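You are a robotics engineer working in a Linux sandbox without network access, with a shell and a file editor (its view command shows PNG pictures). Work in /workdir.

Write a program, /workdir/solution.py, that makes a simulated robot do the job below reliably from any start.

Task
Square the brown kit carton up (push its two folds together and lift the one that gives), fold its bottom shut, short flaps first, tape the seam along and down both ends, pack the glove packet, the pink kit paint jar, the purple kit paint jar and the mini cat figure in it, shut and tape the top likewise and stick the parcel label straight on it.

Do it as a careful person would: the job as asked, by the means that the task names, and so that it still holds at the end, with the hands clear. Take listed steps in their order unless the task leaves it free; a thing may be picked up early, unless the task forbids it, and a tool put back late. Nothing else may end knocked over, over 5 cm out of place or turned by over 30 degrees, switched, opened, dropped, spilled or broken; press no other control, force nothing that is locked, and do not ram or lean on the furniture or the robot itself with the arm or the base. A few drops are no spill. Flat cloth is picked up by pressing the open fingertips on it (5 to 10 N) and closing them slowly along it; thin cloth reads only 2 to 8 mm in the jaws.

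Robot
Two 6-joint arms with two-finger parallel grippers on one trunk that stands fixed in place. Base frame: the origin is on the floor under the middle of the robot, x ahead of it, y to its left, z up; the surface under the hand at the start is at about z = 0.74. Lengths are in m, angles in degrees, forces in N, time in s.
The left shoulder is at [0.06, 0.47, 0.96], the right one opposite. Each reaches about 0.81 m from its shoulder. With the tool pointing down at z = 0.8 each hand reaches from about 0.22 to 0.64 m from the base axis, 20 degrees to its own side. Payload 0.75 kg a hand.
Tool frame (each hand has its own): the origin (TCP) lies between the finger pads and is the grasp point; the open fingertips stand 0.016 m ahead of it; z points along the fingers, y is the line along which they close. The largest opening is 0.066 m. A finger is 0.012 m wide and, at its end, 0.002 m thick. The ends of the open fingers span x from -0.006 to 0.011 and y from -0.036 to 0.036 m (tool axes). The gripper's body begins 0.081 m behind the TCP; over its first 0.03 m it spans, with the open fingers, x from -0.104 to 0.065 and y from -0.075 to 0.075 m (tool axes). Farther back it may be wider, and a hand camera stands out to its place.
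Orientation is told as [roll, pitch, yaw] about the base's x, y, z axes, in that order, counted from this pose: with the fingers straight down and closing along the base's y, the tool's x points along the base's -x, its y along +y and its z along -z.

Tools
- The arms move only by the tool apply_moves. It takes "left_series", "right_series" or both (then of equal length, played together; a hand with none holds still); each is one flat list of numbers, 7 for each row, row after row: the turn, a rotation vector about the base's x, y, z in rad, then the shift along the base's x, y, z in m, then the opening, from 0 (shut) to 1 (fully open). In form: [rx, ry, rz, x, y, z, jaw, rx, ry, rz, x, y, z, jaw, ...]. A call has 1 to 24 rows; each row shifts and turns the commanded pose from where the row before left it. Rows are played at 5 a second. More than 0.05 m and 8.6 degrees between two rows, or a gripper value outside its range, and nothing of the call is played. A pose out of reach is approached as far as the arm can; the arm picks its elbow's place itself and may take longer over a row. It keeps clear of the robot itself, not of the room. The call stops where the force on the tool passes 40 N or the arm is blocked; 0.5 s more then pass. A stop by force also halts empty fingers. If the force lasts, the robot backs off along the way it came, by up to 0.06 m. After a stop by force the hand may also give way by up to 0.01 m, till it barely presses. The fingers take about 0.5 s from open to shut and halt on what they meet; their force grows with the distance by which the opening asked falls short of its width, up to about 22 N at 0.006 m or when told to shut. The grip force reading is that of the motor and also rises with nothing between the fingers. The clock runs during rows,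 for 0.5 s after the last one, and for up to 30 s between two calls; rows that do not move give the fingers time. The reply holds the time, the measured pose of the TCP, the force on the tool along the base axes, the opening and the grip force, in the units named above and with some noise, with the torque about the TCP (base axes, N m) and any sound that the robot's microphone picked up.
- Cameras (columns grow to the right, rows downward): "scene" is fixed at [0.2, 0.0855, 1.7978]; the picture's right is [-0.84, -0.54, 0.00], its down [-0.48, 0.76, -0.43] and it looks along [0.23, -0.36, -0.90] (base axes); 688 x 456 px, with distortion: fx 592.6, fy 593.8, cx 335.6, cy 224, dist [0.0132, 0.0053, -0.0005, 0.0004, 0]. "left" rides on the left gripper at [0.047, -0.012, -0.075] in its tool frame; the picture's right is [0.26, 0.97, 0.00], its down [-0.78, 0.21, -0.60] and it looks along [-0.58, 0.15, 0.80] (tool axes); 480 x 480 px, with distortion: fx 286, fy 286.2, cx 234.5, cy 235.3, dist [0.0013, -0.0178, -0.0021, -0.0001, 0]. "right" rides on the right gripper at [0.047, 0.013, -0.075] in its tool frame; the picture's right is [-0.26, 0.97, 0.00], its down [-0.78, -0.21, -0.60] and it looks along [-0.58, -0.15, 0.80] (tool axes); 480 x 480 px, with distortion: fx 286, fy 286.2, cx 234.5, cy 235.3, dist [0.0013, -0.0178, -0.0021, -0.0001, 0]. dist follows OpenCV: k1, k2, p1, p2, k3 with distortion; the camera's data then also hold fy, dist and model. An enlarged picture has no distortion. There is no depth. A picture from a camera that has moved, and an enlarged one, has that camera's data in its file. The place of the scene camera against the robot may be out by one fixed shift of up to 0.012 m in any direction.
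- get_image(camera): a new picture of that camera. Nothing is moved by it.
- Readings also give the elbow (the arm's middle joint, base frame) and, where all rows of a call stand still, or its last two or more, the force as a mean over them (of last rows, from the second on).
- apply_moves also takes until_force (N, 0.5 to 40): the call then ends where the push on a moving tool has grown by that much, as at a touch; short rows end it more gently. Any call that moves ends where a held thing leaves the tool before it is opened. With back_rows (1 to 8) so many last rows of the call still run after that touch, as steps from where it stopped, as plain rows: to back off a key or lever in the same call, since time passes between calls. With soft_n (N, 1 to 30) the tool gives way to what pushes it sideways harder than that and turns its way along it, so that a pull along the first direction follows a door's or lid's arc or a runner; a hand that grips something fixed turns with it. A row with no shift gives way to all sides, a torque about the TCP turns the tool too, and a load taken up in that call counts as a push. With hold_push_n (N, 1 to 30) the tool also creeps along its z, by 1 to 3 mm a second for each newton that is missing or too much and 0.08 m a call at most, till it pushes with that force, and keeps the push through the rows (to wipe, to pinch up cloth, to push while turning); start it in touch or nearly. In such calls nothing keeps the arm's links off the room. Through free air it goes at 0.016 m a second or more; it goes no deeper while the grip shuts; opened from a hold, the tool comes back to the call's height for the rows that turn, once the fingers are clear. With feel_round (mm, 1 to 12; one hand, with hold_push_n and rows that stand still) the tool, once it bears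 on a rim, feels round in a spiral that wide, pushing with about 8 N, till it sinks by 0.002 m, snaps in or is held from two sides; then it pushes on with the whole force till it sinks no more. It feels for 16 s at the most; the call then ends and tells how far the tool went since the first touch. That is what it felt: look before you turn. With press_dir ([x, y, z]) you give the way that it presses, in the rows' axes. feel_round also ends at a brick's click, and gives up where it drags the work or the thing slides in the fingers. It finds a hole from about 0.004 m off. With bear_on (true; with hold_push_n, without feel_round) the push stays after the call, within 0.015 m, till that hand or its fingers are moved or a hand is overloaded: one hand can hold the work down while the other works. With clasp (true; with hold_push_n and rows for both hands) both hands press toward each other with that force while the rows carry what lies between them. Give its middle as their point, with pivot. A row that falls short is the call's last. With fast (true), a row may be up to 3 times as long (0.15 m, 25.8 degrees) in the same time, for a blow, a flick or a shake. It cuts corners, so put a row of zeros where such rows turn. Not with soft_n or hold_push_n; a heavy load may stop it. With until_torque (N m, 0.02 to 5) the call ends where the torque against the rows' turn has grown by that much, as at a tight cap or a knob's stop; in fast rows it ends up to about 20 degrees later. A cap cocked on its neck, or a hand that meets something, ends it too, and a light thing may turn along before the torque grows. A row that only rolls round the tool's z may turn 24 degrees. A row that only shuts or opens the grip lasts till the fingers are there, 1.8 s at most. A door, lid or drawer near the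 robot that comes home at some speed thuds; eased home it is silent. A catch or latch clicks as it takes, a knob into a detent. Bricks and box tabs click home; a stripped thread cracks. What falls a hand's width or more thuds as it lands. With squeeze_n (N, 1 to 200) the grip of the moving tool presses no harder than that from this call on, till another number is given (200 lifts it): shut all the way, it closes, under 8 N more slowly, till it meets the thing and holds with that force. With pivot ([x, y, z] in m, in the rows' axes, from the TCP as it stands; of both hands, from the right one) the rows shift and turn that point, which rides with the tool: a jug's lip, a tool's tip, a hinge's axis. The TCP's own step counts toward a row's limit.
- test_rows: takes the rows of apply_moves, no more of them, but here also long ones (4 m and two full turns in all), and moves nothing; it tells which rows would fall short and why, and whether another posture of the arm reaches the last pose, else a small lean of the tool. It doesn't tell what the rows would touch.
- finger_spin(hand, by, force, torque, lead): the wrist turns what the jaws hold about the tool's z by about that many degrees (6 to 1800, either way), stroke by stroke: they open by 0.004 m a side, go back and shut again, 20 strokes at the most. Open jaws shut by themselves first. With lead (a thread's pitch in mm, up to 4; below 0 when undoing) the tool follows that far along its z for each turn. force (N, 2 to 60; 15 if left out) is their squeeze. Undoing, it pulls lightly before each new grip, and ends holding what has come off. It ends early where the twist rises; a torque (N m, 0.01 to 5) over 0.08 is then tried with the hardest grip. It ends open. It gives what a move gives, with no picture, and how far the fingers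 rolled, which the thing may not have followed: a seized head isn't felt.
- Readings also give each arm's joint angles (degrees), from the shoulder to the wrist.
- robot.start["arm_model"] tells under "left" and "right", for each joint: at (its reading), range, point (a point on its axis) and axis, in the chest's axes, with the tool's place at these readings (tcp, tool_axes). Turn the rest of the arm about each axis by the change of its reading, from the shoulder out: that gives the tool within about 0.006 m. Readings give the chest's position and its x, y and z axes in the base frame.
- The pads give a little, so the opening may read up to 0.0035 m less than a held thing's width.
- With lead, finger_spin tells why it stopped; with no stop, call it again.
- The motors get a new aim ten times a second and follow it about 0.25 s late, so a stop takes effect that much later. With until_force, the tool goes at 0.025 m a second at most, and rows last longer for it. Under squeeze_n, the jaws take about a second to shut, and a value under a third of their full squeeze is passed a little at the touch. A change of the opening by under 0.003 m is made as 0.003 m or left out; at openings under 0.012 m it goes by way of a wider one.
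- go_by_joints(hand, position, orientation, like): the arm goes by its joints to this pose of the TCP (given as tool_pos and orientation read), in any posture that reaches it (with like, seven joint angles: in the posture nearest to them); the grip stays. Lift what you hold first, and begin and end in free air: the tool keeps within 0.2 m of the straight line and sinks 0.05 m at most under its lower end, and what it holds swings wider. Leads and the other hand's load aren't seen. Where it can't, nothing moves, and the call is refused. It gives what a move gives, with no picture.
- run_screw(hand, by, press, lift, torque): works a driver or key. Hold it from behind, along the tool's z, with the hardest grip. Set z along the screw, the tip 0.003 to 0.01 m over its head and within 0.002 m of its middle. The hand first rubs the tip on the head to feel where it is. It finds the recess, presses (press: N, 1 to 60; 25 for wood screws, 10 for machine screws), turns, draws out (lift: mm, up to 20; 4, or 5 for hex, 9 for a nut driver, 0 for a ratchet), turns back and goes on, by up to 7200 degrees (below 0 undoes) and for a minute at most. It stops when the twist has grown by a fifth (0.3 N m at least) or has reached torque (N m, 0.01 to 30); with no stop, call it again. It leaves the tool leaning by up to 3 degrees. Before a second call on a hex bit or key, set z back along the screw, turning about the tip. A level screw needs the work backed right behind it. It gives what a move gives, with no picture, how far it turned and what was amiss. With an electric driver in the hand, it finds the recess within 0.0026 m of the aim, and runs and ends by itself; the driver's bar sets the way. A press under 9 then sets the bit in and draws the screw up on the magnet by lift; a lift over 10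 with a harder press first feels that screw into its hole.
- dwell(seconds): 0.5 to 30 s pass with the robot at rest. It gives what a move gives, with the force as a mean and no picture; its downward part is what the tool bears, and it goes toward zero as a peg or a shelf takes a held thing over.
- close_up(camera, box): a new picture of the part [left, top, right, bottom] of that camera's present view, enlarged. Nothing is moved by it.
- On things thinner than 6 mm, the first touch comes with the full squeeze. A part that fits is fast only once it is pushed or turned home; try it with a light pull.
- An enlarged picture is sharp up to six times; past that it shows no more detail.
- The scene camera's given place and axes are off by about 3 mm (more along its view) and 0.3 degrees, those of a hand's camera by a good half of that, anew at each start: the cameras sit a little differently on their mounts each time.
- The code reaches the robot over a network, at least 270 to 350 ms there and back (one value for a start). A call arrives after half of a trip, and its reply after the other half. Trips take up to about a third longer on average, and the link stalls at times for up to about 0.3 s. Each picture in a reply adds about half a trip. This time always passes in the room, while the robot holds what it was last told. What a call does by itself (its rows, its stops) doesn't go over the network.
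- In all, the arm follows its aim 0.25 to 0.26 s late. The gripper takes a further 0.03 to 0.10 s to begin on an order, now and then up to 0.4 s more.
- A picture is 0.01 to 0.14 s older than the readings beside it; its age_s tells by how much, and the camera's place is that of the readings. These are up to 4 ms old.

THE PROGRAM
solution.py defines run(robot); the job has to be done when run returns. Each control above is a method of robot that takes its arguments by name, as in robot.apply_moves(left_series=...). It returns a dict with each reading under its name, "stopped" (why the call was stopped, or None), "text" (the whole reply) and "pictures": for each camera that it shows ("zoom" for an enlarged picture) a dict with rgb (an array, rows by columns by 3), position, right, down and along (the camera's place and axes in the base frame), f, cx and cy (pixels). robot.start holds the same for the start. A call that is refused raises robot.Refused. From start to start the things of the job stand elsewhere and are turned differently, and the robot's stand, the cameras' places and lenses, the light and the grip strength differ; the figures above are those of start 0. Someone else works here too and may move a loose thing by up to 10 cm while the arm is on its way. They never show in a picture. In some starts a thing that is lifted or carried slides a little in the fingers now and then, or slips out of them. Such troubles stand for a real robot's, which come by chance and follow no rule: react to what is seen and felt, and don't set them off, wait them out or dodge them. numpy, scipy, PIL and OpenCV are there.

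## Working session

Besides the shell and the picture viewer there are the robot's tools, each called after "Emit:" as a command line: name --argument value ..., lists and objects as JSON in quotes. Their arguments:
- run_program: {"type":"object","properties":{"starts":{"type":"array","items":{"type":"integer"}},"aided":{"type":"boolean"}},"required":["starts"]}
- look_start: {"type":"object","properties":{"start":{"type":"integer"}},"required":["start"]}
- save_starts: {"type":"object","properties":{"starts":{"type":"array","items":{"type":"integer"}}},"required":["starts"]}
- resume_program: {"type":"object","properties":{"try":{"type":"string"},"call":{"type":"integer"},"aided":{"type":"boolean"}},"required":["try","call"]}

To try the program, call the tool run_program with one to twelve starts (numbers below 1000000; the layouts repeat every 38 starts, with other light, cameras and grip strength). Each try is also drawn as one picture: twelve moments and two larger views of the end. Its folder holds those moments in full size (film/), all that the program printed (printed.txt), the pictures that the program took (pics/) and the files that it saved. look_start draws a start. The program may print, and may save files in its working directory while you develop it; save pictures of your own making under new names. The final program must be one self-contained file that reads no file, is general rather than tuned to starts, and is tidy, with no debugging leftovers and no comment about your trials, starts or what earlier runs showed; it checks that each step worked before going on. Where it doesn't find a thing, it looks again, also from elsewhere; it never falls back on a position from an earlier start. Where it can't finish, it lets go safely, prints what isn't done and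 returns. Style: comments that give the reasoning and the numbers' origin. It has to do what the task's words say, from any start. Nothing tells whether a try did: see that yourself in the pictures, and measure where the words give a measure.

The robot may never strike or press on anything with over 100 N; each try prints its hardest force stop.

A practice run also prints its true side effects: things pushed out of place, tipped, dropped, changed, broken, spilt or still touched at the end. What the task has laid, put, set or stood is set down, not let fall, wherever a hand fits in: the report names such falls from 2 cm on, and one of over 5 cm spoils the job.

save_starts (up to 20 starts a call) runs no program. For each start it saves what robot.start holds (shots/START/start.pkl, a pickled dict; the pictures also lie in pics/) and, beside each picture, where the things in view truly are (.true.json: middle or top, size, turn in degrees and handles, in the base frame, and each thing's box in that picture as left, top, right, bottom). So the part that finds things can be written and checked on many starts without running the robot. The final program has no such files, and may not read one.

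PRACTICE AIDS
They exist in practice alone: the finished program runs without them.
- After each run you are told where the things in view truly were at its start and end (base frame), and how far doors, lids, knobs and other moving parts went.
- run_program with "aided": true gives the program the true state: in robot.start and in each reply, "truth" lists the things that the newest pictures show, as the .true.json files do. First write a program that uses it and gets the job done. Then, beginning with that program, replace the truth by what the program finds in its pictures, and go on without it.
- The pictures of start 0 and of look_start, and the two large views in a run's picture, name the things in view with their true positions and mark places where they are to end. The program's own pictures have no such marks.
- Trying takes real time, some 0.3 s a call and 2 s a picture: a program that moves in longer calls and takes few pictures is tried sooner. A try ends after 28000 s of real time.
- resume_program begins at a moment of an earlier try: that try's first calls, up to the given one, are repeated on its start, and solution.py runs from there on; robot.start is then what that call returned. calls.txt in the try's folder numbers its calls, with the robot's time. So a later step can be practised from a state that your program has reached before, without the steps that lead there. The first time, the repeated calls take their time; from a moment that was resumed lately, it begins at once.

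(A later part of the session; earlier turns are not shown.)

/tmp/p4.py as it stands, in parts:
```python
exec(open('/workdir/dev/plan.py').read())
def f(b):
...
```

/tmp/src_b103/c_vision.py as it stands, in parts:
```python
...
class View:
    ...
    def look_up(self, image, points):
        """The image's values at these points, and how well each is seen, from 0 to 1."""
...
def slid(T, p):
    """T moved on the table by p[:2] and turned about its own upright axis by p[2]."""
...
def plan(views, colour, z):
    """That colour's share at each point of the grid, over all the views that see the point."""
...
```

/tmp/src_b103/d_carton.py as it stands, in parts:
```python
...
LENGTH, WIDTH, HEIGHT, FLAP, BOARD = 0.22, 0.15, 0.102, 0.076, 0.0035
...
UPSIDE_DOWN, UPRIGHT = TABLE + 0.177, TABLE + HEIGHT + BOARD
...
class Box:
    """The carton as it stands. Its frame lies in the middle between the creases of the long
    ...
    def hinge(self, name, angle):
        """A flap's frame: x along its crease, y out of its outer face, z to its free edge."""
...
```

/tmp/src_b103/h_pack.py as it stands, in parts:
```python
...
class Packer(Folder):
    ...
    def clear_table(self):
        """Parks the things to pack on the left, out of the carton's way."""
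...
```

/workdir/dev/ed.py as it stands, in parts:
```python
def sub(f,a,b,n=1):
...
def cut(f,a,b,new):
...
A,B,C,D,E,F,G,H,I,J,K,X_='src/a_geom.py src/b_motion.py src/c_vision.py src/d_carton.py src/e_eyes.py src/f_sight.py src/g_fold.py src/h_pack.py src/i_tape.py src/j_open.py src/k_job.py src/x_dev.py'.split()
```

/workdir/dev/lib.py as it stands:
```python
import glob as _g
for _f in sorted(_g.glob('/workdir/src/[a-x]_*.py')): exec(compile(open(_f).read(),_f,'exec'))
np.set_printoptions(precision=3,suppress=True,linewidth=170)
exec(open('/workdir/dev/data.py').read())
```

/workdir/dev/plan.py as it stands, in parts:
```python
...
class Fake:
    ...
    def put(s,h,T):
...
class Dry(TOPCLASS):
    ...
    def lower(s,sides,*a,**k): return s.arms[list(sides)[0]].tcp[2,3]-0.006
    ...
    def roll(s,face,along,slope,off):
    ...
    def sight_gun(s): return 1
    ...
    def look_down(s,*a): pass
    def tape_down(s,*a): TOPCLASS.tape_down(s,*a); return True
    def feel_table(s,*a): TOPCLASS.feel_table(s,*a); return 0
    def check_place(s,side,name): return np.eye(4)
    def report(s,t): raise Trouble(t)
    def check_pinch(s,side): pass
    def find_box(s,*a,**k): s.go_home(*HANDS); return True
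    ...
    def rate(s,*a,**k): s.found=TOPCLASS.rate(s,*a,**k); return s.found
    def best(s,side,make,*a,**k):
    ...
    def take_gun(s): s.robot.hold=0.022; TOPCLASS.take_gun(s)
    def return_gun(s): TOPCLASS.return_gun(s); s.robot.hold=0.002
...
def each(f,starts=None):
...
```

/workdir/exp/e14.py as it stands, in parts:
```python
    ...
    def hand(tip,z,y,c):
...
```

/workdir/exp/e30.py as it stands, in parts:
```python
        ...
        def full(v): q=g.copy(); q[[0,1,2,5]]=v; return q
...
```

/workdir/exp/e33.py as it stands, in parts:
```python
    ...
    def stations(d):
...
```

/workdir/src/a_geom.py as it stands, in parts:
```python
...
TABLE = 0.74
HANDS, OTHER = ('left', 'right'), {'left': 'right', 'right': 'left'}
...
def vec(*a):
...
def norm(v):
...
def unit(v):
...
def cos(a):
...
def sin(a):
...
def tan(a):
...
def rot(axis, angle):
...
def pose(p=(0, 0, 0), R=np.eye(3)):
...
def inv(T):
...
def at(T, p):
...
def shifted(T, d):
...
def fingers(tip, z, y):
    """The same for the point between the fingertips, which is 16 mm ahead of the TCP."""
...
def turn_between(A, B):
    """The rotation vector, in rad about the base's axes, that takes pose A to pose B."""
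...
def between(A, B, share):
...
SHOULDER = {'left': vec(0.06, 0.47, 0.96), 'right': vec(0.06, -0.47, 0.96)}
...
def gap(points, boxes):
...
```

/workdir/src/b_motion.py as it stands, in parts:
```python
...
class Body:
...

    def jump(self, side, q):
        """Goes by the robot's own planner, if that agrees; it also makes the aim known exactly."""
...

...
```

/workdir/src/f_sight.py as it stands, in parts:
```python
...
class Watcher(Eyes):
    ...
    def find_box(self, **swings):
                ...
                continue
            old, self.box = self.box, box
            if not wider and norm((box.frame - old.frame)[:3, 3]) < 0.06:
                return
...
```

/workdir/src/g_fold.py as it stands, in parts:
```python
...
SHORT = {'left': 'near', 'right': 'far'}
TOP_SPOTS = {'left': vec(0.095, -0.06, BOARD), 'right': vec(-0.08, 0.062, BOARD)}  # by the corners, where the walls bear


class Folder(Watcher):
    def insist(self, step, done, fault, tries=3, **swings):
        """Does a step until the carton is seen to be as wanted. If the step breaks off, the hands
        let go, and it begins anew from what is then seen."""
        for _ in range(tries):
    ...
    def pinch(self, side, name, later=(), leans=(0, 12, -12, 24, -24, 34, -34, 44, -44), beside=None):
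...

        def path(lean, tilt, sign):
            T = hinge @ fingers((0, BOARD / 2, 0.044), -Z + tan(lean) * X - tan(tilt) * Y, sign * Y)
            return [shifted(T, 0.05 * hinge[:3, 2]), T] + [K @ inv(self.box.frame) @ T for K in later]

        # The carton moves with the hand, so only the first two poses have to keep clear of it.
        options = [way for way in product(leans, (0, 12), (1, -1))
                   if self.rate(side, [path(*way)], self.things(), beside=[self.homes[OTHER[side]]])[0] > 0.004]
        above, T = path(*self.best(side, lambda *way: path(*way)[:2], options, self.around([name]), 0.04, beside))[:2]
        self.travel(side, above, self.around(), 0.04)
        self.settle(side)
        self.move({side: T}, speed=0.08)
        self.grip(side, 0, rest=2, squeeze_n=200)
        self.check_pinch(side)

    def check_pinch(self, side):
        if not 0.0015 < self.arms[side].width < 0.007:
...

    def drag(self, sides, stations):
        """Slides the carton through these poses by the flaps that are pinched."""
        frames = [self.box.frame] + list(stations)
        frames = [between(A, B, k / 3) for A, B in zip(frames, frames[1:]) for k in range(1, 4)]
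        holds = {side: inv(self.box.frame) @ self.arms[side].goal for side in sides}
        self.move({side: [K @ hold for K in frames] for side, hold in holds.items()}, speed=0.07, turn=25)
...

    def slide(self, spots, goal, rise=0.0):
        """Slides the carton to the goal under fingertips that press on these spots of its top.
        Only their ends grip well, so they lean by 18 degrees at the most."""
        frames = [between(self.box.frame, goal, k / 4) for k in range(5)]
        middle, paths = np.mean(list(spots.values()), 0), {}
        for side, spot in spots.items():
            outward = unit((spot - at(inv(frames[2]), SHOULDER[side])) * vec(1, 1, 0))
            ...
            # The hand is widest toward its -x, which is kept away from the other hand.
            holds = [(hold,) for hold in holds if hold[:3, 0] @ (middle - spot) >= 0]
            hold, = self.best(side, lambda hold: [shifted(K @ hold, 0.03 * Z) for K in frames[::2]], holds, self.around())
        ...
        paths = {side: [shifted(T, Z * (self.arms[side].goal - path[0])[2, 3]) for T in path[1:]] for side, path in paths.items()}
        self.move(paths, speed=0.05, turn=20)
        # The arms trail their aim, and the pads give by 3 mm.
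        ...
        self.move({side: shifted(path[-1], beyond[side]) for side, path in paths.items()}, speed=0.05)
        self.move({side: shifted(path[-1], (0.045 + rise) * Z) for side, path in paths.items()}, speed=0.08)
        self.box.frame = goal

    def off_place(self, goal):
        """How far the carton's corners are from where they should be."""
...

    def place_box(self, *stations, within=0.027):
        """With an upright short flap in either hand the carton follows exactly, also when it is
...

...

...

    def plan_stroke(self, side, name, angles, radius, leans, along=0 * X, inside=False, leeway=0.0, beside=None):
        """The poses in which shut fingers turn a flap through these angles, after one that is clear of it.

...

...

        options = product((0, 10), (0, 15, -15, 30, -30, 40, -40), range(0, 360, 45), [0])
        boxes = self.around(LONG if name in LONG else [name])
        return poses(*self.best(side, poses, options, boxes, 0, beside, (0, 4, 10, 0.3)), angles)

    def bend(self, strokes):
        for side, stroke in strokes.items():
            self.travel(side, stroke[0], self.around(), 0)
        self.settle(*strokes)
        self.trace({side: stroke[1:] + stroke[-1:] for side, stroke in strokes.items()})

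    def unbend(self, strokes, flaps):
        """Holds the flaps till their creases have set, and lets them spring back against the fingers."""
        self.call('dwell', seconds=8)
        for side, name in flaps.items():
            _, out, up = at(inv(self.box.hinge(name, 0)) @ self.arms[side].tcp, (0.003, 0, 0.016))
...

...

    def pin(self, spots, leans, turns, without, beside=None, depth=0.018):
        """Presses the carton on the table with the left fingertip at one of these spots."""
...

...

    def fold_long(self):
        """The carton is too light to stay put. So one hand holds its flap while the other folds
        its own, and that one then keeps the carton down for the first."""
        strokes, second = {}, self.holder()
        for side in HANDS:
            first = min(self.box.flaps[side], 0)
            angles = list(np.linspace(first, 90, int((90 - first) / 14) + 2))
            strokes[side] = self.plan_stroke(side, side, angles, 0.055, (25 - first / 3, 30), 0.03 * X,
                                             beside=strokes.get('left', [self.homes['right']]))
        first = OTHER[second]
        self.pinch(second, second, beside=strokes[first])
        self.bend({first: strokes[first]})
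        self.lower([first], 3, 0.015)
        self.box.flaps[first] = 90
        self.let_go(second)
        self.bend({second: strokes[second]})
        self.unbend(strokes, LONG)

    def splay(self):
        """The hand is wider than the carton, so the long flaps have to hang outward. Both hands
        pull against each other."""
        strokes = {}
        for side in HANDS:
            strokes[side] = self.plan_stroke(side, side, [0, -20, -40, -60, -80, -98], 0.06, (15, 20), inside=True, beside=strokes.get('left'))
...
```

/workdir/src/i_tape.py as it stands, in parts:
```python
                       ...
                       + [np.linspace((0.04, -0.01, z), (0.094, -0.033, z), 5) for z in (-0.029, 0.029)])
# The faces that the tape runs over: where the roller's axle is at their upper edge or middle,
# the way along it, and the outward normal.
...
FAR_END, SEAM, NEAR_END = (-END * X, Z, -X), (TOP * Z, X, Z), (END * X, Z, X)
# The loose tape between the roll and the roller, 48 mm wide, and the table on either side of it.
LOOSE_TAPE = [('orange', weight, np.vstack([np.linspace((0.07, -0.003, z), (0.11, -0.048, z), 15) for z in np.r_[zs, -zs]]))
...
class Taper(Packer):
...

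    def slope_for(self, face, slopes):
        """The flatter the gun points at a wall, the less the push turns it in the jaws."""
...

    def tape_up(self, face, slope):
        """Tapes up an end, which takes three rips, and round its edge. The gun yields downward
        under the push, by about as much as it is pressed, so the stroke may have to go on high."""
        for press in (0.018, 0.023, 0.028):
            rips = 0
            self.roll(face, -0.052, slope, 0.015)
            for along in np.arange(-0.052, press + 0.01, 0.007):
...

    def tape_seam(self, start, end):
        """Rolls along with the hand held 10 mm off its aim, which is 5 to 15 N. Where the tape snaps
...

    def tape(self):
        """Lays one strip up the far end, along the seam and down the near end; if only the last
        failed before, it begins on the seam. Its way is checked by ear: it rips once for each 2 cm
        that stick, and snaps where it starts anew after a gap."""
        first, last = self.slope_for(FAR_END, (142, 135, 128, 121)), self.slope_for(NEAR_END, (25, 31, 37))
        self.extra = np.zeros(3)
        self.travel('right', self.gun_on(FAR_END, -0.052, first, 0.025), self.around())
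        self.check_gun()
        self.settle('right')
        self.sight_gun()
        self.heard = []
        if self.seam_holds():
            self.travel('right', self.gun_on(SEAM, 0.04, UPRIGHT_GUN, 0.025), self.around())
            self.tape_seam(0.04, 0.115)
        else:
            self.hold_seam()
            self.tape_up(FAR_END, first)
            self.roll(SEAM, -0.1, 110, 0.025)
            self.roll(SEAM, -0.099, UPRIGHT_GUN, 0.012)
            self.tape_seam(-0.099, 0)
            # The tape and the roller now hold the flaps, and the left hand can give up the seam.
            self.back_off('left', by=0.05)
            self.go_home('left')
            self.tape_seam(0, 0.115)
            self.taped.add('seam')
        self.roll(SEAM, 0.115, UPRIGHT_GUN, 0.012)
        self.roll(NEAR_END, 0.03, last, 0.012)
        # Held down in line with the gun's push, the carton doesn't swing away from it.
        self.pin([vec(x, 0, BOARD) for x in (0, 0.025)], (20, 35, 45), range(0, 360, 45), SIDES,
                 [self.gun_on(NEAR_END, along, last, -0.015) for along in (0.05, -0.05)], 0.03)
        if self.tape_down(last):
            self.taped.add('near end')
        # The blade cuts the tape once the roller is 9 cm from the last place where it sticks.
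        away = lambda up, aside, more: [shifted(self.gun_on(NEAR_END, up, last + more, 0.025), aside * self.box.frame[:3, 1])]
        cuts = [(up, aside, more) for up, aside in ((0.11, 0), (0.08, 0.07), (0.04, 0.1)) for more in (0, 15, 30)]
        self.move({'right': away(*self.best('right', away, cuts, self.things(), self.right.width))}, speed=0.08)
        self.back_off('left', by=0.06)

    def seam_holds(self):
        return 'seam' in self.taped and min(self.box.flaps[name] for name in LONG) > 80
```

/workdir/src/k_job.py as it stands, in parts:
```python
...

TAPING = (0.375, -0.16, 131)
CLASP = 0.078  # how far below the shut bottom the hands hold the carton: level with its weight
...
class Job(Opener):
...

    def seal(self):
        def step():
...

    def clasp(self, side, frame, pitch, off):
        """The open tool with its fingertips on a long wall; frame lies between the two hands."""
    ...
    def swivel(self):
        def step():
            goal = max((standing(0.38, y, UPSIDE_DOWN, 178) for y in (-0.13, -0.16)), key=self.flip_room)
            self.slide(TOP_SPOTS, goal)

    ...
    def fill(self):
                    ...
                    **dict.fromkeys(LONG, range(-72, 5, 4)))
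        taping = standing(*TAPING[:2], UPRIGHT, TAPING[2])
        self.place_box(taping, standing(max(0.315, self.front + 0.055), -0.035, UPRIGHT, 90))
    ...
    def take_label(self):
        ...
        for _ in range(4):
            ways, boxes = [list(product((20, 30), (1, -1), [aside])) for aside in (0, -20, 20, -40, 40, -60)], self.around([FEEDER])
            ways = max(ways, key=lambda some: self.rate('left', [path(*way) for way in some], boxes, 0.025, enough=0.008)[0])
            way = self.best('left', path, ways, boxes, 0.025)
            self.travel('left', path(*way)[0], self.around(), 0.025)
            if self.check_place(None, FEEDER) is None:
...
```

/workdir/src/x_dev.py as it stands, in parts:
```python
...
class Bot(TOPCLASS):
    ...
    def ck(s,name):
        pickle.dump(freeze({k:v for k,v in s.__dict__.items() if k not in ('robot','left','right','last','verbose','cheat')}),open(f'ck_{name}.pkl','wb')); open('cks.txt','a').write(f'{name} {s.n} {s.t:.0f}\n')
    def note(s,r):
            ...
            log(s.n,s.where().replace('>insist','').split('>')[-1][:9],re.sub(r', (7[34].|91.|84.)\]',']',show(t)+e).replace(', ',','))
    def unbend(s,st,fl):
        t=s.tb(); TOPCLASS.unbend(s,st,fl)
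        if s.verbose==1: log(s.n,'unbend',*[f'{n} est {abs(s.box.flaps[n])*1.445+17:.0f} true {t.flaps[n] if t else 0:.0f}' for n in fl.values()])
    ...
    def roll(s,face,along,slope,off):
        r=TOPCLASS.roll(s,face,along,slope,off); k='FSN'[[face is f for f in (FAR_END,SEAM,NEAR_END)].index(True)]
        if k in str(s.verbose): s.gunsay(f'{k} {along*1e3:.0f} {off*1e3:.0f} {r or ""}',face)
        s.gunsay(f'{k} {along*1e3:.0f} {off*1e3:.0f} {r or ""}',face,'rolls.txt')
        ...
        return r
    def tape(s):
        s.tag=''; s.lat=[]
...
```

```bash
cd /workdir; cp -r src /tmp/src_b107; cat dev/ed.py; cat > /tmp/e1.py <<'E'
exec(open('dev/ed.py').read())
sub(B,'''    def jump(self''','''    def prefer(self, side, make, groups, *setting):
        """The best option from the first of these groups that leaves 8 mm, or else the most room."""
        groups = [list(group) for group in groups]
        group = max(groups, key=lambda group: self.rate(side, [make(*option) for option in group], *setting, enough=0.008)[0])
        return self.best(side, make, group, *setting)

    def jump(self''')
cut(G,"TOP_SPOTS = ","\n\n\nclass Folder",'''# Spots on the shut top, round its rim, where the walls bear.
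RIM = [vec(sx * x, sy * y, BOARD) for x, y in ((0.097, 0.03), (0.095, 0.06), (0.05, 0.062), (0, 0.062)) for sx in (1, -1) for sy in (1, -1)]''')
cut(G,"        def path(lean, tilt, sign):","        self.travel(side, above",'''        def path(lean, tilt, sign):
            T = hinge @ pose((0, BOARD / 2, PINCH), rot(X, -tilt)) @ fingers(0 * X, tan(lean) * X - Z, sign * Y)
            return [shifted(T, 0.05 * hinge[:3, 2]), T] + [K @ inv(self.box.frame) @ T for K in later]

        # The carton moves with the hand, so only the first two poses have to keep clear of it.
        reached = lambda way: self.rate(side, [path(*way)], self.things(), beside=[self.homes[OTHER[side]]])[0] > 0.004
        groups = [filter(reached, product(leans, [tilt], (1, -1))) for tilt in (0, 12)]
        way = self.prefer(side, lambda *way: path(*way)[:2], groups, self.around([name]), 0.04, beside)
        above, T = path(*way)[:2]
''')
sub(G,'''        self.grip(side, 0, rest=2, squeeze_n=200)
        self.check_pinch(side)
''','''        self.grip(side, 0, rest=2, squeeze_n=200)
        self.box.frame = shifted(self.box.frame, -PINCH * sin(way[1]) * unit(hinge[:3, 1] * (1, 1, 0)))  # tilted pads tilt the flap
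        self.check_pinch(side)
''')
sub(G,"# Spots on the shut top","PINCH = 0.044  # how far from its crease a flap is held\n# Spots on the shut top")
cut(G,"    def slide(self","        self.move(paths, speed=0.05, turn=20)",'''    def slide(self, goal):
        """Slides the carton toward the goal, by 50 degrees at the most, under two fingertips that
        press on its top. Only their ends grip well, so they lean by 18 degrees at the most."""
        legs = np.ceil(np.degrees(norm(turn_between(self.box.frame, goal))) / 50 - 0.1)
        goal = pose(goal[:3, 3], between(self.box.frame, goal, 1 / max(legs, 1))[:3, :3])
        frames = [between(self.box.frame, goal, k / 4) for k in range(5)]
        # Flaps that stand half open are pressed shut near their edges.
        rim, rise = (RIM, 0.03) if min(self.box.flaps[name] for name in LONG) > 75 else (RIM[:4], 0.07)
        spot = min(rim, key=lambda spot: max(norm(at(K, spot) - SHOULDER['left']) for K in frames))
        spots, paths = {'left': spot, 'right': spot * (-1, -1, 1)}, {}
        for side, spot in spots.items():
            outward = unit((spot - at(inv(frames[2]), SHOULDER[side])) * (1, 1, 0))
            holds = [fingers(spot, outward * sin(lean) - Z * cos(lean), rot(Z, turn) @ X)
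                     for lean in (0, 10, 18) for turn in range(0, 360, 30)]
            # The hand is widest toward its -x, which is kept away from the other hand.
            holds = [(hold,) for hold in holds if hold[:3, 0] @ (spot * (1, 1, 0)) <= 0]
            beside = [shifted(T, rise * Z) for T in paths['left'][2:3]] if paths else [self.homes['right']]
            hold, = self.best(side, lambda hold: [shifted(K @ hold, rise * Z) for K in frames[::2]], holds, self.things(), 0, beside)
            paths[side] = [K @ hold for K in frames]
        for side, path in paths.items():
            self.travel(side, shifted(path[0], rise * Z), self.around(), 0)
        self.settle(*spots)
        self.move({side: shifted(path[0], 0.006 * Z) for side, path in paths.items()}, speed=0.08)
        self.lower(spots, 4.5, 0.03)
        paths = {side: [shifted(T, Z * (self.arms[side].goal - path[0])[2, 3]) for T in path[1:]] for side, path in paths.items()}
''')
sub(G,"(0.045 + rise) * Z","(0.015 + rise) * Z")
cut(G,"    def place_box(self","    def plan_stroke",'''    def place_box(self, *stations, within=0.025):
        """With an upright short flap in either hand the carton follows exactly, also when it is
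        full. Once they are folded, one hand takes it by a long flap, and after that it is slid."""
        def step():
            if max(self.box.flaps[name] for name in LONG) > 30:
                return self.slide(stations[-1])
            hands = SHORT if max(self.box.flaps[name] for name in SHORT.values()) < 30 else {'right': 'right'}
            if 'left' not in hands and self.box.flaps['right'] < -30:  # the right hand can't get outside that
                hands = {'left': 'left'}
            way = stations if self.off_place(stations[-1]) > 0.08 else stations[-1:]
            for side, name in hands.items():
                self.pinch(side, name, way)
            self.drag(hands, way)
            self.let_go(*hands)

        self.insist(step, lambda: self.off_place(stations[-1]) < within, 'the carton cannot be brought to its place', 7)

''')
sub(G,"inside=False, leeway=0.0, beside=None):","inside=False, leeway=0.0, beside=None, upright=False):")
sub(G,'''        options = product((0, 10), (0, 15, -15, 30, -30, 40, -40), range(0, 360, 45), [0])
''','''        options = product((0, 10), (0, 8, -8) if upright else (0, 15, -15, 30, -30, 40, -40), range(0, 360, 45), [0])
''')
sub(G,"beside, (0, 4, 10, 0.3)), angles)","beside, (0, 0 if upright else 4, 10, 0.3)), angles)")
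sub(G,'''    def bend(self, strokes):
''','''    def bend(self, strokes, holder=None):
''')
sub(G,'''        self.trace({side: stroke[1:] + stroke[-1:] for side, stroke in strokes.items()})
''','''        paths = {side: stroke[1:] + stroke[-1:] for side, stroke in strokes.items()}
        self.trace({**paths, holder: [self.arms[holder].tcp] * len(stroke)} if holder else paths)
''')
sub(G,"def unbend(self, strokes, flaps):","def unbend(self, strokes, flaps, seconds=8):")
sub(G,"seconds=8)\n        for side, name","seconds=seconds)\n        for side, name")
cut(G,"    def pin(self, spots","    def splay",'''    def fold_long(self):
        """The carton is too light to stay put. So the left hand holds its flap while the right one
        folds its own, and that fingertip, upright, then keeps the carton down for the left hand."""
        strokes = {}
        for side, lean in (('left', 30), ('right', 10)):
            first = self.box.flaps[side] - 2
            angles = list(np.linspace(first, 90, max(int((90 - first) / 14), 2) + 2))
            strokes[side] = self.plan_stroke(side, side, angles, 0.055, (25 - min(first, 0) / 3, lean), 0.02 * X,
                                             beside=strokes.get('left', [self.homes['right']])[-3:], upright=side == 'right')
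        holder = 'left' if max(self.box.flaps[name] for name in LONG) < 30 else None
        if holder:
            self.pinch('left', 'left', beside=strokes['right'])
        self.bend({'right': strokes['right']}, holder)
        self.lower(['right'], 5, 0.012)
        self.box.flaps['right'] = 90
        if holder:
            self.let_go('left')
        self.bend({'left': strokes['left']})
        # The fingers go back no farther than the flaps follow, lest they hook the edges.
        for side, seconds in (('left', 8), ('right', 0.5)):
            self.unbend({side: strokes[side][-4:]}, {side: side}, seconds)

''')
sub(F,'''            old, self.box = self.box, box
''','''            old, self.box, self.overview = self.box, box, view
''')
# taping
cut(I,"# The faces that the tape runs over","# The loose tape",'''# The faces that the tape runs over: where the roller's axle is at the end's upper edge or the
# seam's middle, the way along the face, and its outward normal.
END = -(LENGTH / 2 + BOARD + ROLLER_RADIUS) * X, Z, -X
SEAM = (BOARD + ROLLER_RADIUS) * Z, X, Z
''')
cut(I,"    def slope_for","    def tape_up","")
cut(I,"    def tape_down",None,'''    def tape(self):
        """Lays one strip up the far end and along the seam. Its way is checked by ear: it rips once
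        for each 2 cm that stick, and snaps where it starts anew after a gap."""
        def room(slope):
            path = [self.gun_on(END, along, slope) for along in (0.02, -0.055)]
            return self.rate('right', [path], self.things(), self.right.width, [self.homes['left']], 0.012)[0]

        # The flatter the gun points at the wall, the less the push turns it in the jaws.
        slope, self.extra = max((142, 135, 128, 121), key=room), np.zeros(3)
        self.travel('right', self.gun_on(END, -0.052, slope, 0.025), self.around())
        self.check_gun()
        self.settle('right')
        self.sight_gun()
        self.hold_seam()
        self.heard = []
        self.tape_up(slope)
        self.roll(SEAM, -0.1, 110, 0.025)
        self.roll(SEAM, -0.099, UPRIGHT_GUN, 0.012)
        self.tape_seam(-0.099, -0.01)
        # The tape and the roller now hold the flaps, and the left hand can give up the seam.
        self.back_off('left', by=0.05)
        self.go_home('left')
        self.tape_seam(-0.01, 0.1)
        self.shift('right', 0.045 * Z)  # the blade cuts the tape as the gun leaves

    def seam_taped(self):
        """On the tape the board looks lighter or redder than beside it, by 0.07 or more in all; a
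        seam that has sprung open looks darker."""
        def band(*ys):
            points = [[(x, sign * y, BOARD) for x in np.linspace(-0.1, 0.08, 90)] for y in ys for sign in (1, -1)]
            colours, seen = self.overview.look_up(self.overview.colours, at(self.box.frame, np.array(points)))
            return colours[..., :2].sum(-1).reshape(4, 9, 10).mean((0, 2)), seen.reshape(4, 9, 10).min((0, 2)) > 0.5

        (on, seen), (beside, seen_too) = band(0.013, 0.017), band(0.032, 0.036)
        steps = (on - beside)[seen & seen_too]
        if (steps < -0.08).sum() > len(steps) / 2:
            self.box.flaps.update(left=53, right=53)
        return (steps > 0.03).all()
''')
cut(I,"    def tape_up(self, face, slope):",'''        for press in (0.018''','''    def tape_up(self, slope):
        """Tapes up the end, which takes three rips, and round its edge. The gun yields downward
        under the push, by about as much as it is pressed, so the stroke may have to go on high."""
''')
s=open(I).read(); a=s.index('    def tape_up'); b=s.index('    def tape_seam'); open(I,'w').write(s[:a]+s[a:b].replace('roll(face','roll(END')+s[b:])
cut(K,"    def seal(self):","    def clasp",'''    def station(self, z):
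        """The place for taping, as near the middle as the things on the table let the carton turn."""
        x, ring = max(TAPING[0], self.front + 0.09), 0.142 * RING
        places = [standing(x - nearer, TAPING[1] - aside, z, TAPING[2]) for aside in (0, 0.015, 0.03, 0.05) for nearer in (0, 0.015)]
        return max(places, key=lambda K: min(gap(ring + (*K[:2, 3], TABLE + 0.03), self.things()), 0.01))

    def tape_end(self, station):
        def step():
            self.place_box(station, within=0.04)
            self.take_gun()
            if not (laid and self.seam_taped()):
                self.tape()
                laid.append(True)
            self.return_gun()

        laid = []
        self.insist(step, lambda: laid and self.seam_taped() and self.gun_home is None, 'the tape does not hold', 4)

    def seal(self):
        """The gun only works up the end that is far from the left arm. So the carton is turned
        round after one strip, and a second one laps over the first."""
        station = self.station(self.box.frame[2, 3])
        self.insist(lambda: (self.place_box(station), self.fold_long()), lambda: min(self.box.flaps[name] for name in LONG) > 37,
                    'the long flaps do not fold', **dict.fromkeys(LONG, range(-70, 80, 4)))
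        self.tape_end(station)
        self.box.frame = self.box.frame @ pose(R=rot(Z, 180))
        self.tape_end(station)

''')
sub(K,"TAPING = (0.375, -0.16, 131)","TAPING = (0.36, -0.115, 125)")
sub(K,"self.slide(TOP_SPOTS, goal)","self.slide(goal)")
sub(K,"taping = standing(*TAPING[:2], UPRIGHT, TAPING[2])","taping = self.station(UPRIGHT)")
cut(K,"            ways, boxes = [list","            self.travel('left', path(*way)[0]","""            groups = [product((20, 30), (1, -1), [aside]) for aside in (0, -20, 20, -40, 40, -60)]
            way = self.prefer('left', path, groups, self.around([FEEDER]), 0.025)
""")
sub(X_,"k='FSN'[[face is f for f in (FAR_END,SEAM,NEAR_END)].index(True)]","k='F' if face is END else 'S'")
sub(X_,"if k in str(s.verbose):","if isinstance(s.verbose,str) and k in s.verbose:")
sub(X_,"def unbend(s,st,fl):\n        t=s.tb(); TOPCLASS.unbend(s,st,fl)","def unbend(s,st,fl,*a):\n        t=s.tb(); TOPCLASS.unbend(s,st,fl,*a)")
sub(X_,"not in ('robot','left','right','last','verbose','cheat')","not in ('robot','left','right','last','verbose','cheat','overview')")
sub(X_,"    def tape(s):","    def seam_taped(s): r=TOPCLASS.seam_taped(s); r or log(s.n,'NO TAPE SEEN'); return r\n    def tape(s):")
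sub('dev/plan.py',"    def tape_down(s,*a): TOPCLASS.tape_down(s,*a); return True\n","    def seam_taped(s): return True\n")
E
python3 /tmp/e1.py; grep -n "self.pin(\|TOP_SPOTS\|FAR_END\|NEAR_END\|holder()\|self.slide(\|self.taped" src/[a-k]*.py; cat /tmp/p4.py
```

```text
def sub(f,a,b,n=1):
    s=open(f).read(); assert a in s,(f,a); open(f,'w').write(s.replace(a,b) if n==0 else s.replace(a,b,n))
def cut(f,a,b,new):
    s=open(f).read(); i=s.index(a); j=s.index(b,i) if b else len(s); open(f,'w').write(s[:i]+new+s[j:])
A,B,C,D,E,F,G,H,I,J,K,X_='src/a_geom.py src/b_motion.py src/c_vision.py src/d_carton.py src/e_eyes.py src/f_sight.py src/g_fold.py src/h_pack.py src/i_tape.py src/j_open.py src/k_job.py src/x_dev.py'.split()
src/g_fold.py:117:                return self.slide(stations[-1])
src/j_open.py:83:            self.slide({'right': FLAT_MIDDLE + ahead + FLAT_TOP * Z}, goal, rise)
src/j_open.py:93:        self.slide(FLAT_SPOTS, second, rise)
src/k_job.py:89:            self.slide(goal)
exec(open('/workdir/dev/plan.py').read())
def f(b):
    b.clear_table(); b.notes.clear()
    if b.start in (3,30,28,34,29): b.box=Tube(standing(0.35,-0.19,TABLE,-90)@pose(-LEDGE*vec(1,1,0)),80)
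    else: b.square_up()
    b.notes.clear()
    for n in 'shut_bottom seal swivel flip fill shut_top seal take_label stick_label'.split(): getattr(b,n)()
    b.notes=[n for n in b.notes if ':' not in n and int(re.findall(r'-?\d+$',n)[0])<5]
each(f)
```

```bash
cd /workdir; cat src/j_open.py
```

```text
# ---------------------------------------------------------------- squaring the carton up
# Pushed from both folds the flat carton only tilts, so its lower layer is held down. The long flap
# below juts out 3.5 mm beyond the short one above, and the left fingertip presses on that ledge.
# The right hand pushes the other fold toward the first and lifts it. The creases spring back by
# over 50 degrees, so it goes on to where they end, at 135 degrees.

LEDGE = vec(0.12, -FLAT_HALF + 0.0015, BOARD)
SWING = (8, 16, 25, 35, 46, 58, 72, 86, 100, 112, 122, 130, 138)
FLAT_POINTS = np.vstack([border(0, FLAT_LENGTH, -FLAT_HALF, FLAT_HALF, 0.01, -0.001, 0.012), rectangle(0, FLAT_LENGTH, -0.1, 0.1, 0.01, 0.06)])
FLAT_MIDDLE = vec(FLAT_LENGTH / 2, 0, 0)
FLAT_SPOTS = {'left': vec(0.02, -0.105, 0.008), 'right': vec(0.2, 0, FLAT_TOP)}
# The space that the flaps sweep, from 65 mm up and less the 8 mm that a hand is asked to keep.
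SWEPT = pose((0.13, 0, 0.115)), (0.48, 2 * FLAT_HALF - 0.016, 0.1)
# The hand goes 25 mm lower than it is checked at, so the arms' platform is taken that much higher.
PLATFORM = shifted(FURNITURE[1][0], 0.025 * Z), FURNITURE[1][1]


class Opener(Taper):
    def on_ledge(self, frame, lean, aside, sign, out=0.0, rise=0.0):
        """The left tool, leaning away from the upper layer, with its leading corner on the ledge."""
        way = rot(Z, -aside)
        corner = LEDGE + vec(0, -out, rise) + way @ vec(0.005 * np.sign(aside), 0.002 * cos(lean), 0.002 * sin(lean))
        return frame @ fingers(corner, way @ Y * sin(lean) - Z * cos(lean), sign * Z)

    def under_wall(self, tube, lean, aside, sign, angle, radius=0.125, along=-0.07, rise=0.0):
        """The open right tool with its lower fingertip under the wall at the fold that gives. It is
        nearly in line with the ledge, so that its push doesn't turn the carton."""
        z = tube.frame[:3, :3] @ rot(Z, aside) @ (-X * sin(lean) - Z * cos(lean))
        T = fingers(tube.on_wall(angle, radius, along) + rise * Z, z, sign * Z)
        return shifted(T, sign * T[:3, 1] * (OPENING / 2 + 0.002))

    def plan_opening(self, tube):
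        """The room left by the best way for both hands, and the ways."""
        boxes, frame = self.things(), tube.frame
        pins = list(product((44, 40), (20, 0, 30, 40), (1, -1)))
        paths = [[self.on_ledge(frame, *way, out, 0.016) for out in (0, 0.024)] for way in pins]
        room, pin = self.rate('left', paths, boxes + [(frame @ SWEPT[0], SWEPT[1]), PLATFORM], enough=0.015)
        lifts = list(product((44, 36), (0, 15, -15), (1, -1)))
        paths = [[self.under_wall(tube, *way, angle) for angle in (138, 90, 45)] + [self.under_wall(tube, *way, 0, 0.172, -0.1, 0.02)]
                 for way in lifts]
        more, lift = self.rate('right', paths, boxes + [PLATFORM], OPENING, enough=0.015) if room > 0 else (-1, None)
        # Close to its shoulder the right arm is too stiff to feel for the table.
        more = min(more, (norm((at(frame, (FLAT_LENGTH + 0.025, -0.1, 0)) - SHOULDER['right'])[:2]) - 0.2) / 3)
        return (min(room, more), pins[pin], lifts[lift]) if more > 0 else (-1, None, None)

    def swing_room(self, frame):
        """The room for the carton to swing over, and for the right fingertip on the table."""
        swept = np.vstack([FLAT_POINTS] + [np.linspace((-k, -FLAT_HALF, k), (-k, FLAT_HALF, k), 14) for k in (0.04, 0.075, 0.11)])
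        return min(gap(at(frame, swept), self.things()) + 0.002, at(frame, (FLAT_LENGTH + 0.022, -0.1, 0))[0] - self.front)

    def opening_place(self):
        """The place with the most room for all that, and among equals the one with the least turn."""
        places, now = [], heading(self.box.frame[:3, 0])
        for x, y, yaw in product(np.arange(0.29, 0.385, 0.013), np.arange(-0.19, -0.07, 0.015), (now, *range(-115, -69, 7))):
            frame = standing(x, y, TABLE, yaw) @ pose(-LEDGE * vec(1, 1, 0))
            effort = 1e-4 * abs(yaw - now) + 0.002 * (yaw != now) + 0.04 * abs(y + 0.12)
            places.append((min(self.swing_room(frame), 0.025) - effort, frame))
        best = (-1, None)
        for score, frame in sorted(places, key=lambda place: -place[0]):
            if score > best[0]:
                best = max(best, (score + 2 * (self.plan_opening(Tube(frame))[0] - 0.015), frame), key=lambda place: place[0])
        if best[1] is None:
            raise Trouble('there is no room to open the carton')
        return best[1]

    def bring_flat(self, goal):
        """One fingertip can only shift the flat carton. It is turned by two, at a place where the
        left hand reaches it."""
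        start, things = self.box.frame, self.things()
        unturned = shifted(start, at(goal, FLAT_MIDDLE) - at(start, FLAT_MIDDLE))

        def merit(turning):
            stations = [start, *turning, goal]
            points = np.vstack([at(between(A, B, k / 5), FLAT_POINTS) for A, B in zip(stations, stations[1:]) for k in range(1, 6)])
            reach = max(norm((at(K, FLAT_SPOTS['left']) - SHOULDER['left'])[:2]) for K in turning)
            room = min(gap(points, things), points[:, 0].min() - self.front + 0.08, 0.02)  # it may overhang a little
            way = sum(norm((B - A)[:3, 3]) + 0.2 * (A is not B) for A, B in zip(stations, stations[1:]))
            return room - 3 * max(reach - 0.615, 0) - 0.01 * way

        def pull(goal):
            # From a spot ahead of its middle, the carton trails straight behind.
            ahead = unit(at(inv(start) @ goal, FLAT_MIDDLE) - FLAT_MIDDLE + 1e-9) * vec(0.03, 0.045, 0)
            self.slide({'right': FLAT_MIDDLE + ahead + FLAT_TOP * Z}, goal, rise)

        rise, self.box.angle = WIDTH * sin(self.box.angle - 2), 2  # the fingers press it flat again
        if abs(wrap(heading(goal[:3, 0]) - heading(start[:3, 0]))) < 1:
            return pull(goal)
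        offsets = [vec(x, y, 0) for x, y in product(np.arange(-0.15, 0.151, 0.025), repeat=2)]
        first, second = max(((A, B) for offset in offsets for A in (start, shifted(unturned, offset))
                             for B in (goal, shifted(goal, offset))), key=merit)
        if first is not start:
            return pull(first)
        self.slide(FLAT_SPOTS, second, rise)

    def feel_table(self, side, T, width):
        """By how much higher than at T the fingertip meets the table; it ends 8 mm above it."""
        self.travel(side, shifted(T, 0.035 * Z), self.around(), width)
        self.move({side: shifted(T, 0.006 * Z)})
        self.settle(side)
        error = self.lower([side], 4, 0.035) - T[2, 3]
        self.move({side: shifted(T, (error + 0.008) * Z)})
        return error

    def pin_ledge(self, way, height):
        """Comes in at that height over the lower flap till the upper one stops it, and presses down
        there. Gives how far over the ledge the fingertip then stands: it is 3.5 mm lower on the
        table and 7.5 mm higher on the upper flap."""
        frame = self.box.frame
        error = self.feel_table('left', self.on_ledge(frame, *way, 0.024, -BOARD), 0)
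        place = lambda out, rise: self.on_ledge(frame, *way, out, rise + error)
        self.trace({'left': [place(out, height) for out in (0.02, 0.017, 0.014, 0.011, 0.008, 0.005, 0.001, -0.004, -0.008)]}, 0.012)
        self.shift('left', -Z * (height + 0.017), speed=0.03)
        _, pushed, miss = (self.left.tcp - place(0, 0))[:3, 3] @ frame[:3, :3]
        self.box.frame = frame @ pose(max(pushed - 0.003, 0) * Y)
        # It takes about 5 N to keep the carton from sliding away from the other hand.
        self.shift('left', -Z * np.clip(0.014 - self.left.lag[2], 0, 0.01), speed=0.03)
        return miss

    def lift_fold(self, way):
        """The fingertip doesn't fit under the fold at first and only takes it by its edge, from
        which it would slip later on. So it lifts twice, the second time from farther beneath."""
        error = self.feel_table('right', self.under_wall(self.box, *way, 0, 0.175, -0.1), OPENING)
        place = lambda angle, radius, along, rise=0.0: self.under_wall(self.box, *way, angle, radius, along, rise + error)
        self.trace({'right': [place(0, radius, -0.1, 0.003) for radius in (0.172, 0.167, 0.162)]}, 0.012)
        extra = (self.right.goal - place(0, 0.162, -0.1, 0.003))[:3, 3]
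        path = [place(0, 0.142, -0.1, 0.003)] + [place(angle, 0.139, -0.1) for angle in (4, 10, 20, 32, 45)]
        if not self.move({'right': [shifted(T, extra) for T in path]}, speed=0.04, rest=12):
            return
        self.move({'right': [place(angle, 0.15, -0.1) for angle in (32, 20, 8)] + [place(6, 0.16, -0.07)]}, speed=0.06)
        self.trace({'right': [place(angle, 0.125, -0.07) for angle in SWING]}, most=0.008)
        self.call('dwell', seconds=4)
        self.box.angle = 88
        self.move({'right': [place(angle, 0.125, -0.07) for angle in (122, 105, 88, 72, 60)]}, speed=0.07)

    def opening_room(self, frame):
        return min(self.plan_opening(Tube(frame))[0], self.swing_room(frame), 0.012)

    def square_up(self):
        height, goal, slides = 0.0025, None, 0

        def step():
            nonlocal height, goal, slides
            room = self.opening_room(self.box.frame)
            if room < 0.012:
                goal = self.opening_place() if goal is None else goal
                # The longer it takes to get the carton there, the less room will do.
                if room < max(self.opening_room(goal) - 0.002 - 0.001 * slides, 0.001):
                    slides += 1
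                    return self.bring_flat(goal)
            _, pin, lift = self.plan_opening(self.box)
            miss = self.pin_ledge(pin, height)
            if -0.002 < miss < 0.003:
                self.lift_fold(lift)
                self.back_off('right')
            else:
                height = np.clip(height - 0.0015 * np.sign(miss), -0.001, 0.006)
            self.back_off('left', by=0.06)

        self.insist(step, lambda: self.box.angle > 70, 'the carton does not open', 18)

    def stand_up(self, goal):
        """Takes the upper bottom flap and stands the carton on its top flaps. The hand holds on."""
        tube, self.box = self.box, self.box.as_box()
        centre = pose(-HEIGHT / 2 * Z)
        raised = [pose((*K[:2, 3], 0.93), K[:3, :3]) for K in (self.box.frame @ centre, goal @ centre)]
        stations = [between(*raised, k / 4) @ inv(centre) for k in range(5)] + [shifted(goal, 0.012 * Z)]
        try:
            self.pinch('right', 'left', stations, (-24, -30))
        except Trouble:
            self.box = tube
            raise
        self.drag(['right'], stations)
        self.lower(['right'])
        self.box.frame = goal
```

```bash
cd /workdir; cat > /tmp/e1.py <<'E'
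exec(open('dev/ed.py').read())
cut(G,"    def slide(self","        for side, spot in spots.items():\n            outward",'''    def slide(self, spots, goal, rise=0.0):
        """Slides the carton to the goal under fingertips that press on these spots of its top, which
        may stand higher by rise. Only their ends grip well, so they lean by 18 degrees at the most."""
        frames = [between(self.box.frame, goal, k / 4) for k in range(5)]
        middle, rise, paths = np.mean(list(spots.values()), 0), rise + 0.03, {}
''')
sub(G,"if hold[:3, 0] @ (spot * (1, 1, 0)) <= 0]","if hold[:3, 0] @ (middle - spot) >= 0]")
sub(G,"if paths else [self.homes['right']]","if paths else [self.homes[OTHER[side]]]")
sub(G,"    def off_place(self",'''    def slide_box(self, goal):
        """Slides the standing carton to the goal, but turns it by 55 degrees at the most."""
        legs = max(np.ceil(np.degrees(norm(turn_between(self.box.frame, goal))) / 55), 1)
        goal = pose(goal[:3, 3], between(self.box.frame, goal, 1 / legs)[:3, :3])
        # Flaps that stand half open are pressed shut near their edges.
        rim, rise = (RIM, 0) if min(self.box.flaps[name] for name in LONG) > 75 else (RIM[:4], 0.04)
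        spot = min(rim, key=lambda spot: max(norm(at(K, spot) - SHOULDER['left']) for K in (self.box.frame, goal)))
        self.slide({'left': spot, 'right': spot * (-1, -1, 1)}, goal, rise)

    def off_place(self''')
sub(G,"return self.slide(stations[-1])","return self.slide_box(stations[-1])")
sub(K,"self.slide(goal)","self.slide_box(goal)")
sub('dev/plan.py',"    def check_pinch","    def unbend(s,st,fl,*a):\n        TOPCLASS.unbend(s,st,fl,*a)\n    def check_pinch")
E
python3 /tmp/e1.py; cat > /tmp/p11.py <<'E'
exec(open('/workdir/dev/plan.py').read())
def f(b):
    b.clear_table(); b.notes.clear()
    b.box=Box(standing(0.335,-0.07,UPSIDE_DOWN,95),2.6); b.box.flaps.update(near=98,far=98)
    for n in 'seal swivel flip fill shut_top seal take_label stick_label'.split():
        getattr(b,n)(); b.notes.append(n[:5]+':')
    b.notes=[n for n in b.notes if n[-1]==':' or ':' not in n and int(re.findall(r'-?\d+$',n)[0])<8]
each(f)
E
OMP_NUM_THREADS=1 python3 /tmp/p11.py 0 1 6 8 | cut -c1-700
```

```text
0 plan_s.r0 seal: swive: flip: fill: shut_: seal: take_: stick:  [616 calls 3169 rows 12s]
1 plan_s.r0 seal: swive: flip: fill: shut_: seal: take_: stick:  [596 calls 3367 rows 13s]
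6 plan_s.r0 seal: swive: flip: fill: shut_: seal: take_: stick:  [550 calls 2854 rows 11s]
8 prefer.r30 plan_s.l16 plan_s.r3 prefer.l7 hold_s.l30 slide.l30 slide.r30 slide.l29 slide.r30 slide.l14 slide.r30 slide.l30 slide.r30 hold_s.l30 seal: slide.l9 slide.r30 swive: flip: plan_s.l30 plan_s.r30 prefer.l30 prefer.r30 TROUBLE Trying again, as the left hand cannot reach [0.36 0.08 0.95]. in fill>place_box>insist>report [279 calls 1437 rows 5s]
```

```bash
cd /workdir; cat > /tmp/e1.py <<'E'
exec(open('dev/ed.py').read())
sub(G,"+ [K @ inv(self.box.frame) @ T for K in later]","+ [K @ inv(self.box.frame) @ T for K in self.way_through(later)]")
sub(G,'''        frames = [self.box.frame] + list(stations)
        frames = [between(A, B, k / 3) for A, B in zip(frames, frames[1:]) for k in range(1, 4)]
''','''        frames = self.way_through(stations)
''')
sub(G,"    def drag(self",'''    def way_through(self, stations):
        return [between(A, B, k / 3) for A, B in zip([self.box.frame, *stations], stations) for k in range(1, 4)]

    def drag(self''')
E
python3 /tmp/e1.py; cat > /tmp/p12.py <<'E'
exec(open('/workdir/dev/plan.py').read())
b=Dry(0); b.places={}
for z,f0 in ((UPSIDE_DOWN,0),(UPRIGHT,-52)):
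  for y in (-0.115,-0.16):
    b.box=Box(standing(0.36,y,z,125)); b.box.flaps.update(near=98,far=98,left=f0,right=f0); out=[]
    for lean,al,ar,rr in ((30,.02,.02,.055),(40,.02,.02,.055),(40,.02,0,.055),(40,.02,.02,.045),(30,.02,.02,.045),(30,.03,0,.05)):
        ang=list(np.linspace(f0-2,90,8)); b.notes=[]
        try:
            L=b.plan_stroke('left','left',ang,0.055,(25-f0/3,lean),al*X,beside=[b.homes['right']]); wl=r3(b.way[:3],0)
            R=b.plan_stroke('right','right',ang,rr,(25-f0/3,10),ar*X,beside=L[-3:],upright=True); wr=r3(b.way[:3],0)
            b.pinch('left','left',beside=R); b.let_go('left'); b.box.frame=standing(0.36,y,z,125)
        except Trouble as e: pass
        out.append(','.join(n[7:] for n in b.notes))
    print(round(z,2),y,*out,wl,wr)
E
OMP_NUM_THREADS=1 python3 /tmp/p12.py
```

```text
0.92 -0.115 l15 l16,r5,l8 l16,r19,l10 l16,r17,l13 l15,r17,l13 l13,r30,l14 [0, -40, 335] [0, -8, 270]
0.92 -0.16 l15,r10,l8 l16,r13,l10 l16,r19,l10 l16,r17,l13 l15,r17,l13 l13,r30,l14 [0, -44, 335] [0, -8, 270]
0.85 -0.115 l15,r9,l30 l16,r14,l30 l16,r12,l30 l16,r18,l30 l15,r17,l30 l13,r23,l30 [0, -44, 335] [0, 8, 180]
0.85 -0.16 l15,r6,l30 l14,r18,l30 l14,r26,l30 l14,r18,l30 l15,r12,l30 l13,r23,l30 [0, -44, 335] [0, 8, 180]
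```

```bash
cd /workdir; cat > /tmp/e1.py <<'E'
exec(open('dev/ed.py').read())
sub(G,"for side, lean in (('left', 30), ('right', 10)):","for side, radius, lean, along in (('left', 0.055, 32, 0.03), ('right', 0.052, 10, 0.003)):")
sub(G,"angles, 0.055, (25 - min(first, 0) / 3, lean), 0.02 * X,","angles, radius, (25 - min(first, 0) / 3, lean), along * X,")
E
python3 /tmp/e1.py; OMP_NUM_THREADS=1 python3 /tmp/p11.py | sed 's/\[[0-9]* calls.*//; s/seal: swive: flip: fill: shut_: seal: take_: stick:/OK/' | sed -E 's/ [a-z_]+\.[lr]([1-9][0-9]|[89])//g' | cut -c1-200
```

```text
0 seal: swive: flip: fill: shut_: plan_s.l7 seal: take_: stick:  
1 seal: swive: flip: fill: shut_: plan_s.l7 seal: take_: stick:  
2 seal: swive: flip: fill: shut_: plan_s.l7 seal: take_: stick:  
3 TROUBLE Trying again, as Trying again, as the left hand has no room.. in seal>tape_end>insist>report 
4 seal: swive: flip: fill: shut_: plan_s.l7 seal: take_: stick:  
5 seal: swive: flip: fill: shut_: plan_s.l7 seal: take_: stick:  
6 seal: swive: flip: fill: shut_: plan_s.l7 seal: take_: stick:  
7 seal: swive: flip: fill: shut_: plan_s.l7 seal: take_: stick:  
8 seal: swive: flip: TROUBLE Trying again, as the left hand cannot reach [0.36 0.08 0.95]. in fill>place_box>insist>report 
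9 seal: swive: flip: fill: shut_: plan_s.l7 seal: take_: stick:  
10 l:glo0 l:cat0 l:pur0 TROUBLE the table cannot be cleared for the carton in clear_table 
11 seal: swive: flip: fill: shut_: plan_s.l7 seal: take_: stick:  
12 seal: swive: flip: fill: shut_: plan_s.l7 seal: take_: stick:  
13 seal: swive: flip: fill: shut_: plan_s.l7 seal: take_: stick:  
14 seal: swive: flip: fill: shut_: plan_s.l7 seal: take_: stick:  
15 seal: swive: flip: fill: shut_: plan_s.l7 seal: take_: stick:  
16 seal: swive: flip: fill: shut_: plan_s.l7 seal: take_: stick:  
17 seal: swive: flip: fill: shut_: plan_s.l7 seal: take_: stick:  
18 seal: swive: flip: fill: shut_: plan_s.l7 seal: take_: stick:  
19 seal: swive: flip: fill: shut_: plan_s.l7 seal: take_: stick:  
20 seal: swive: flip: fill: shut_: plan_s.l7 seal: take_: stick:  
21 seal: swive: flip: fill: shut_: plan_s.l7 seal: take_: stick:  
22 seal: swive: flip: fill: shut_: plan_s.l7 seal: take_: stick:  
23 seal: swive: flip: fill: shut_: plan_s.l7 seal: take_: stick:  
24 seal: swive: flip: fill: shut_: plan_s.l7 seal: take_: stick:  
25 seal: swive: flip: fill: shut_: plan_s.l7 seal: take_: stick:  
26 seal: swive: flip: fill: shut_: plan_s.l7 seal: take_: stick:  
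27 seal: swive: flip: fill: shut_: plan_s.l7 seal: take_: stick:  
28 seal: swive: flip: fill: shut_: plan_s.l7 seal: take_: stick:  
29 seal: TROUBLE there is no room to turn the carton over in swivel>insist 
30 TROUBLE Trying again, as Trying again, as the left hand has no room.. in seal>tape_end>insist>report 
31 seal: TROUBLE there is no room to turn the carton over in swivel>insist 
32 seal: swive: flip: fill: shut_: plan_s.l7 seal: take_: stick:  
33 seal: swive: flip: fill: shut_: plan_s.l7 seal: take_: stick:  
34 seal: swive: flip: fill: shut_: plan_s.l7 seal: take_: stick:  
35 seal: swive: flip: fill: shut_: plan_s.l7 seal: take_: stick:  
36 seal: swive: flip: fill: shut_: plan_s.l7 seal: take_: stick:  
37 seal: swive: flip: fill: shut_: plan_s.l7 seal: take_: stick:  
```

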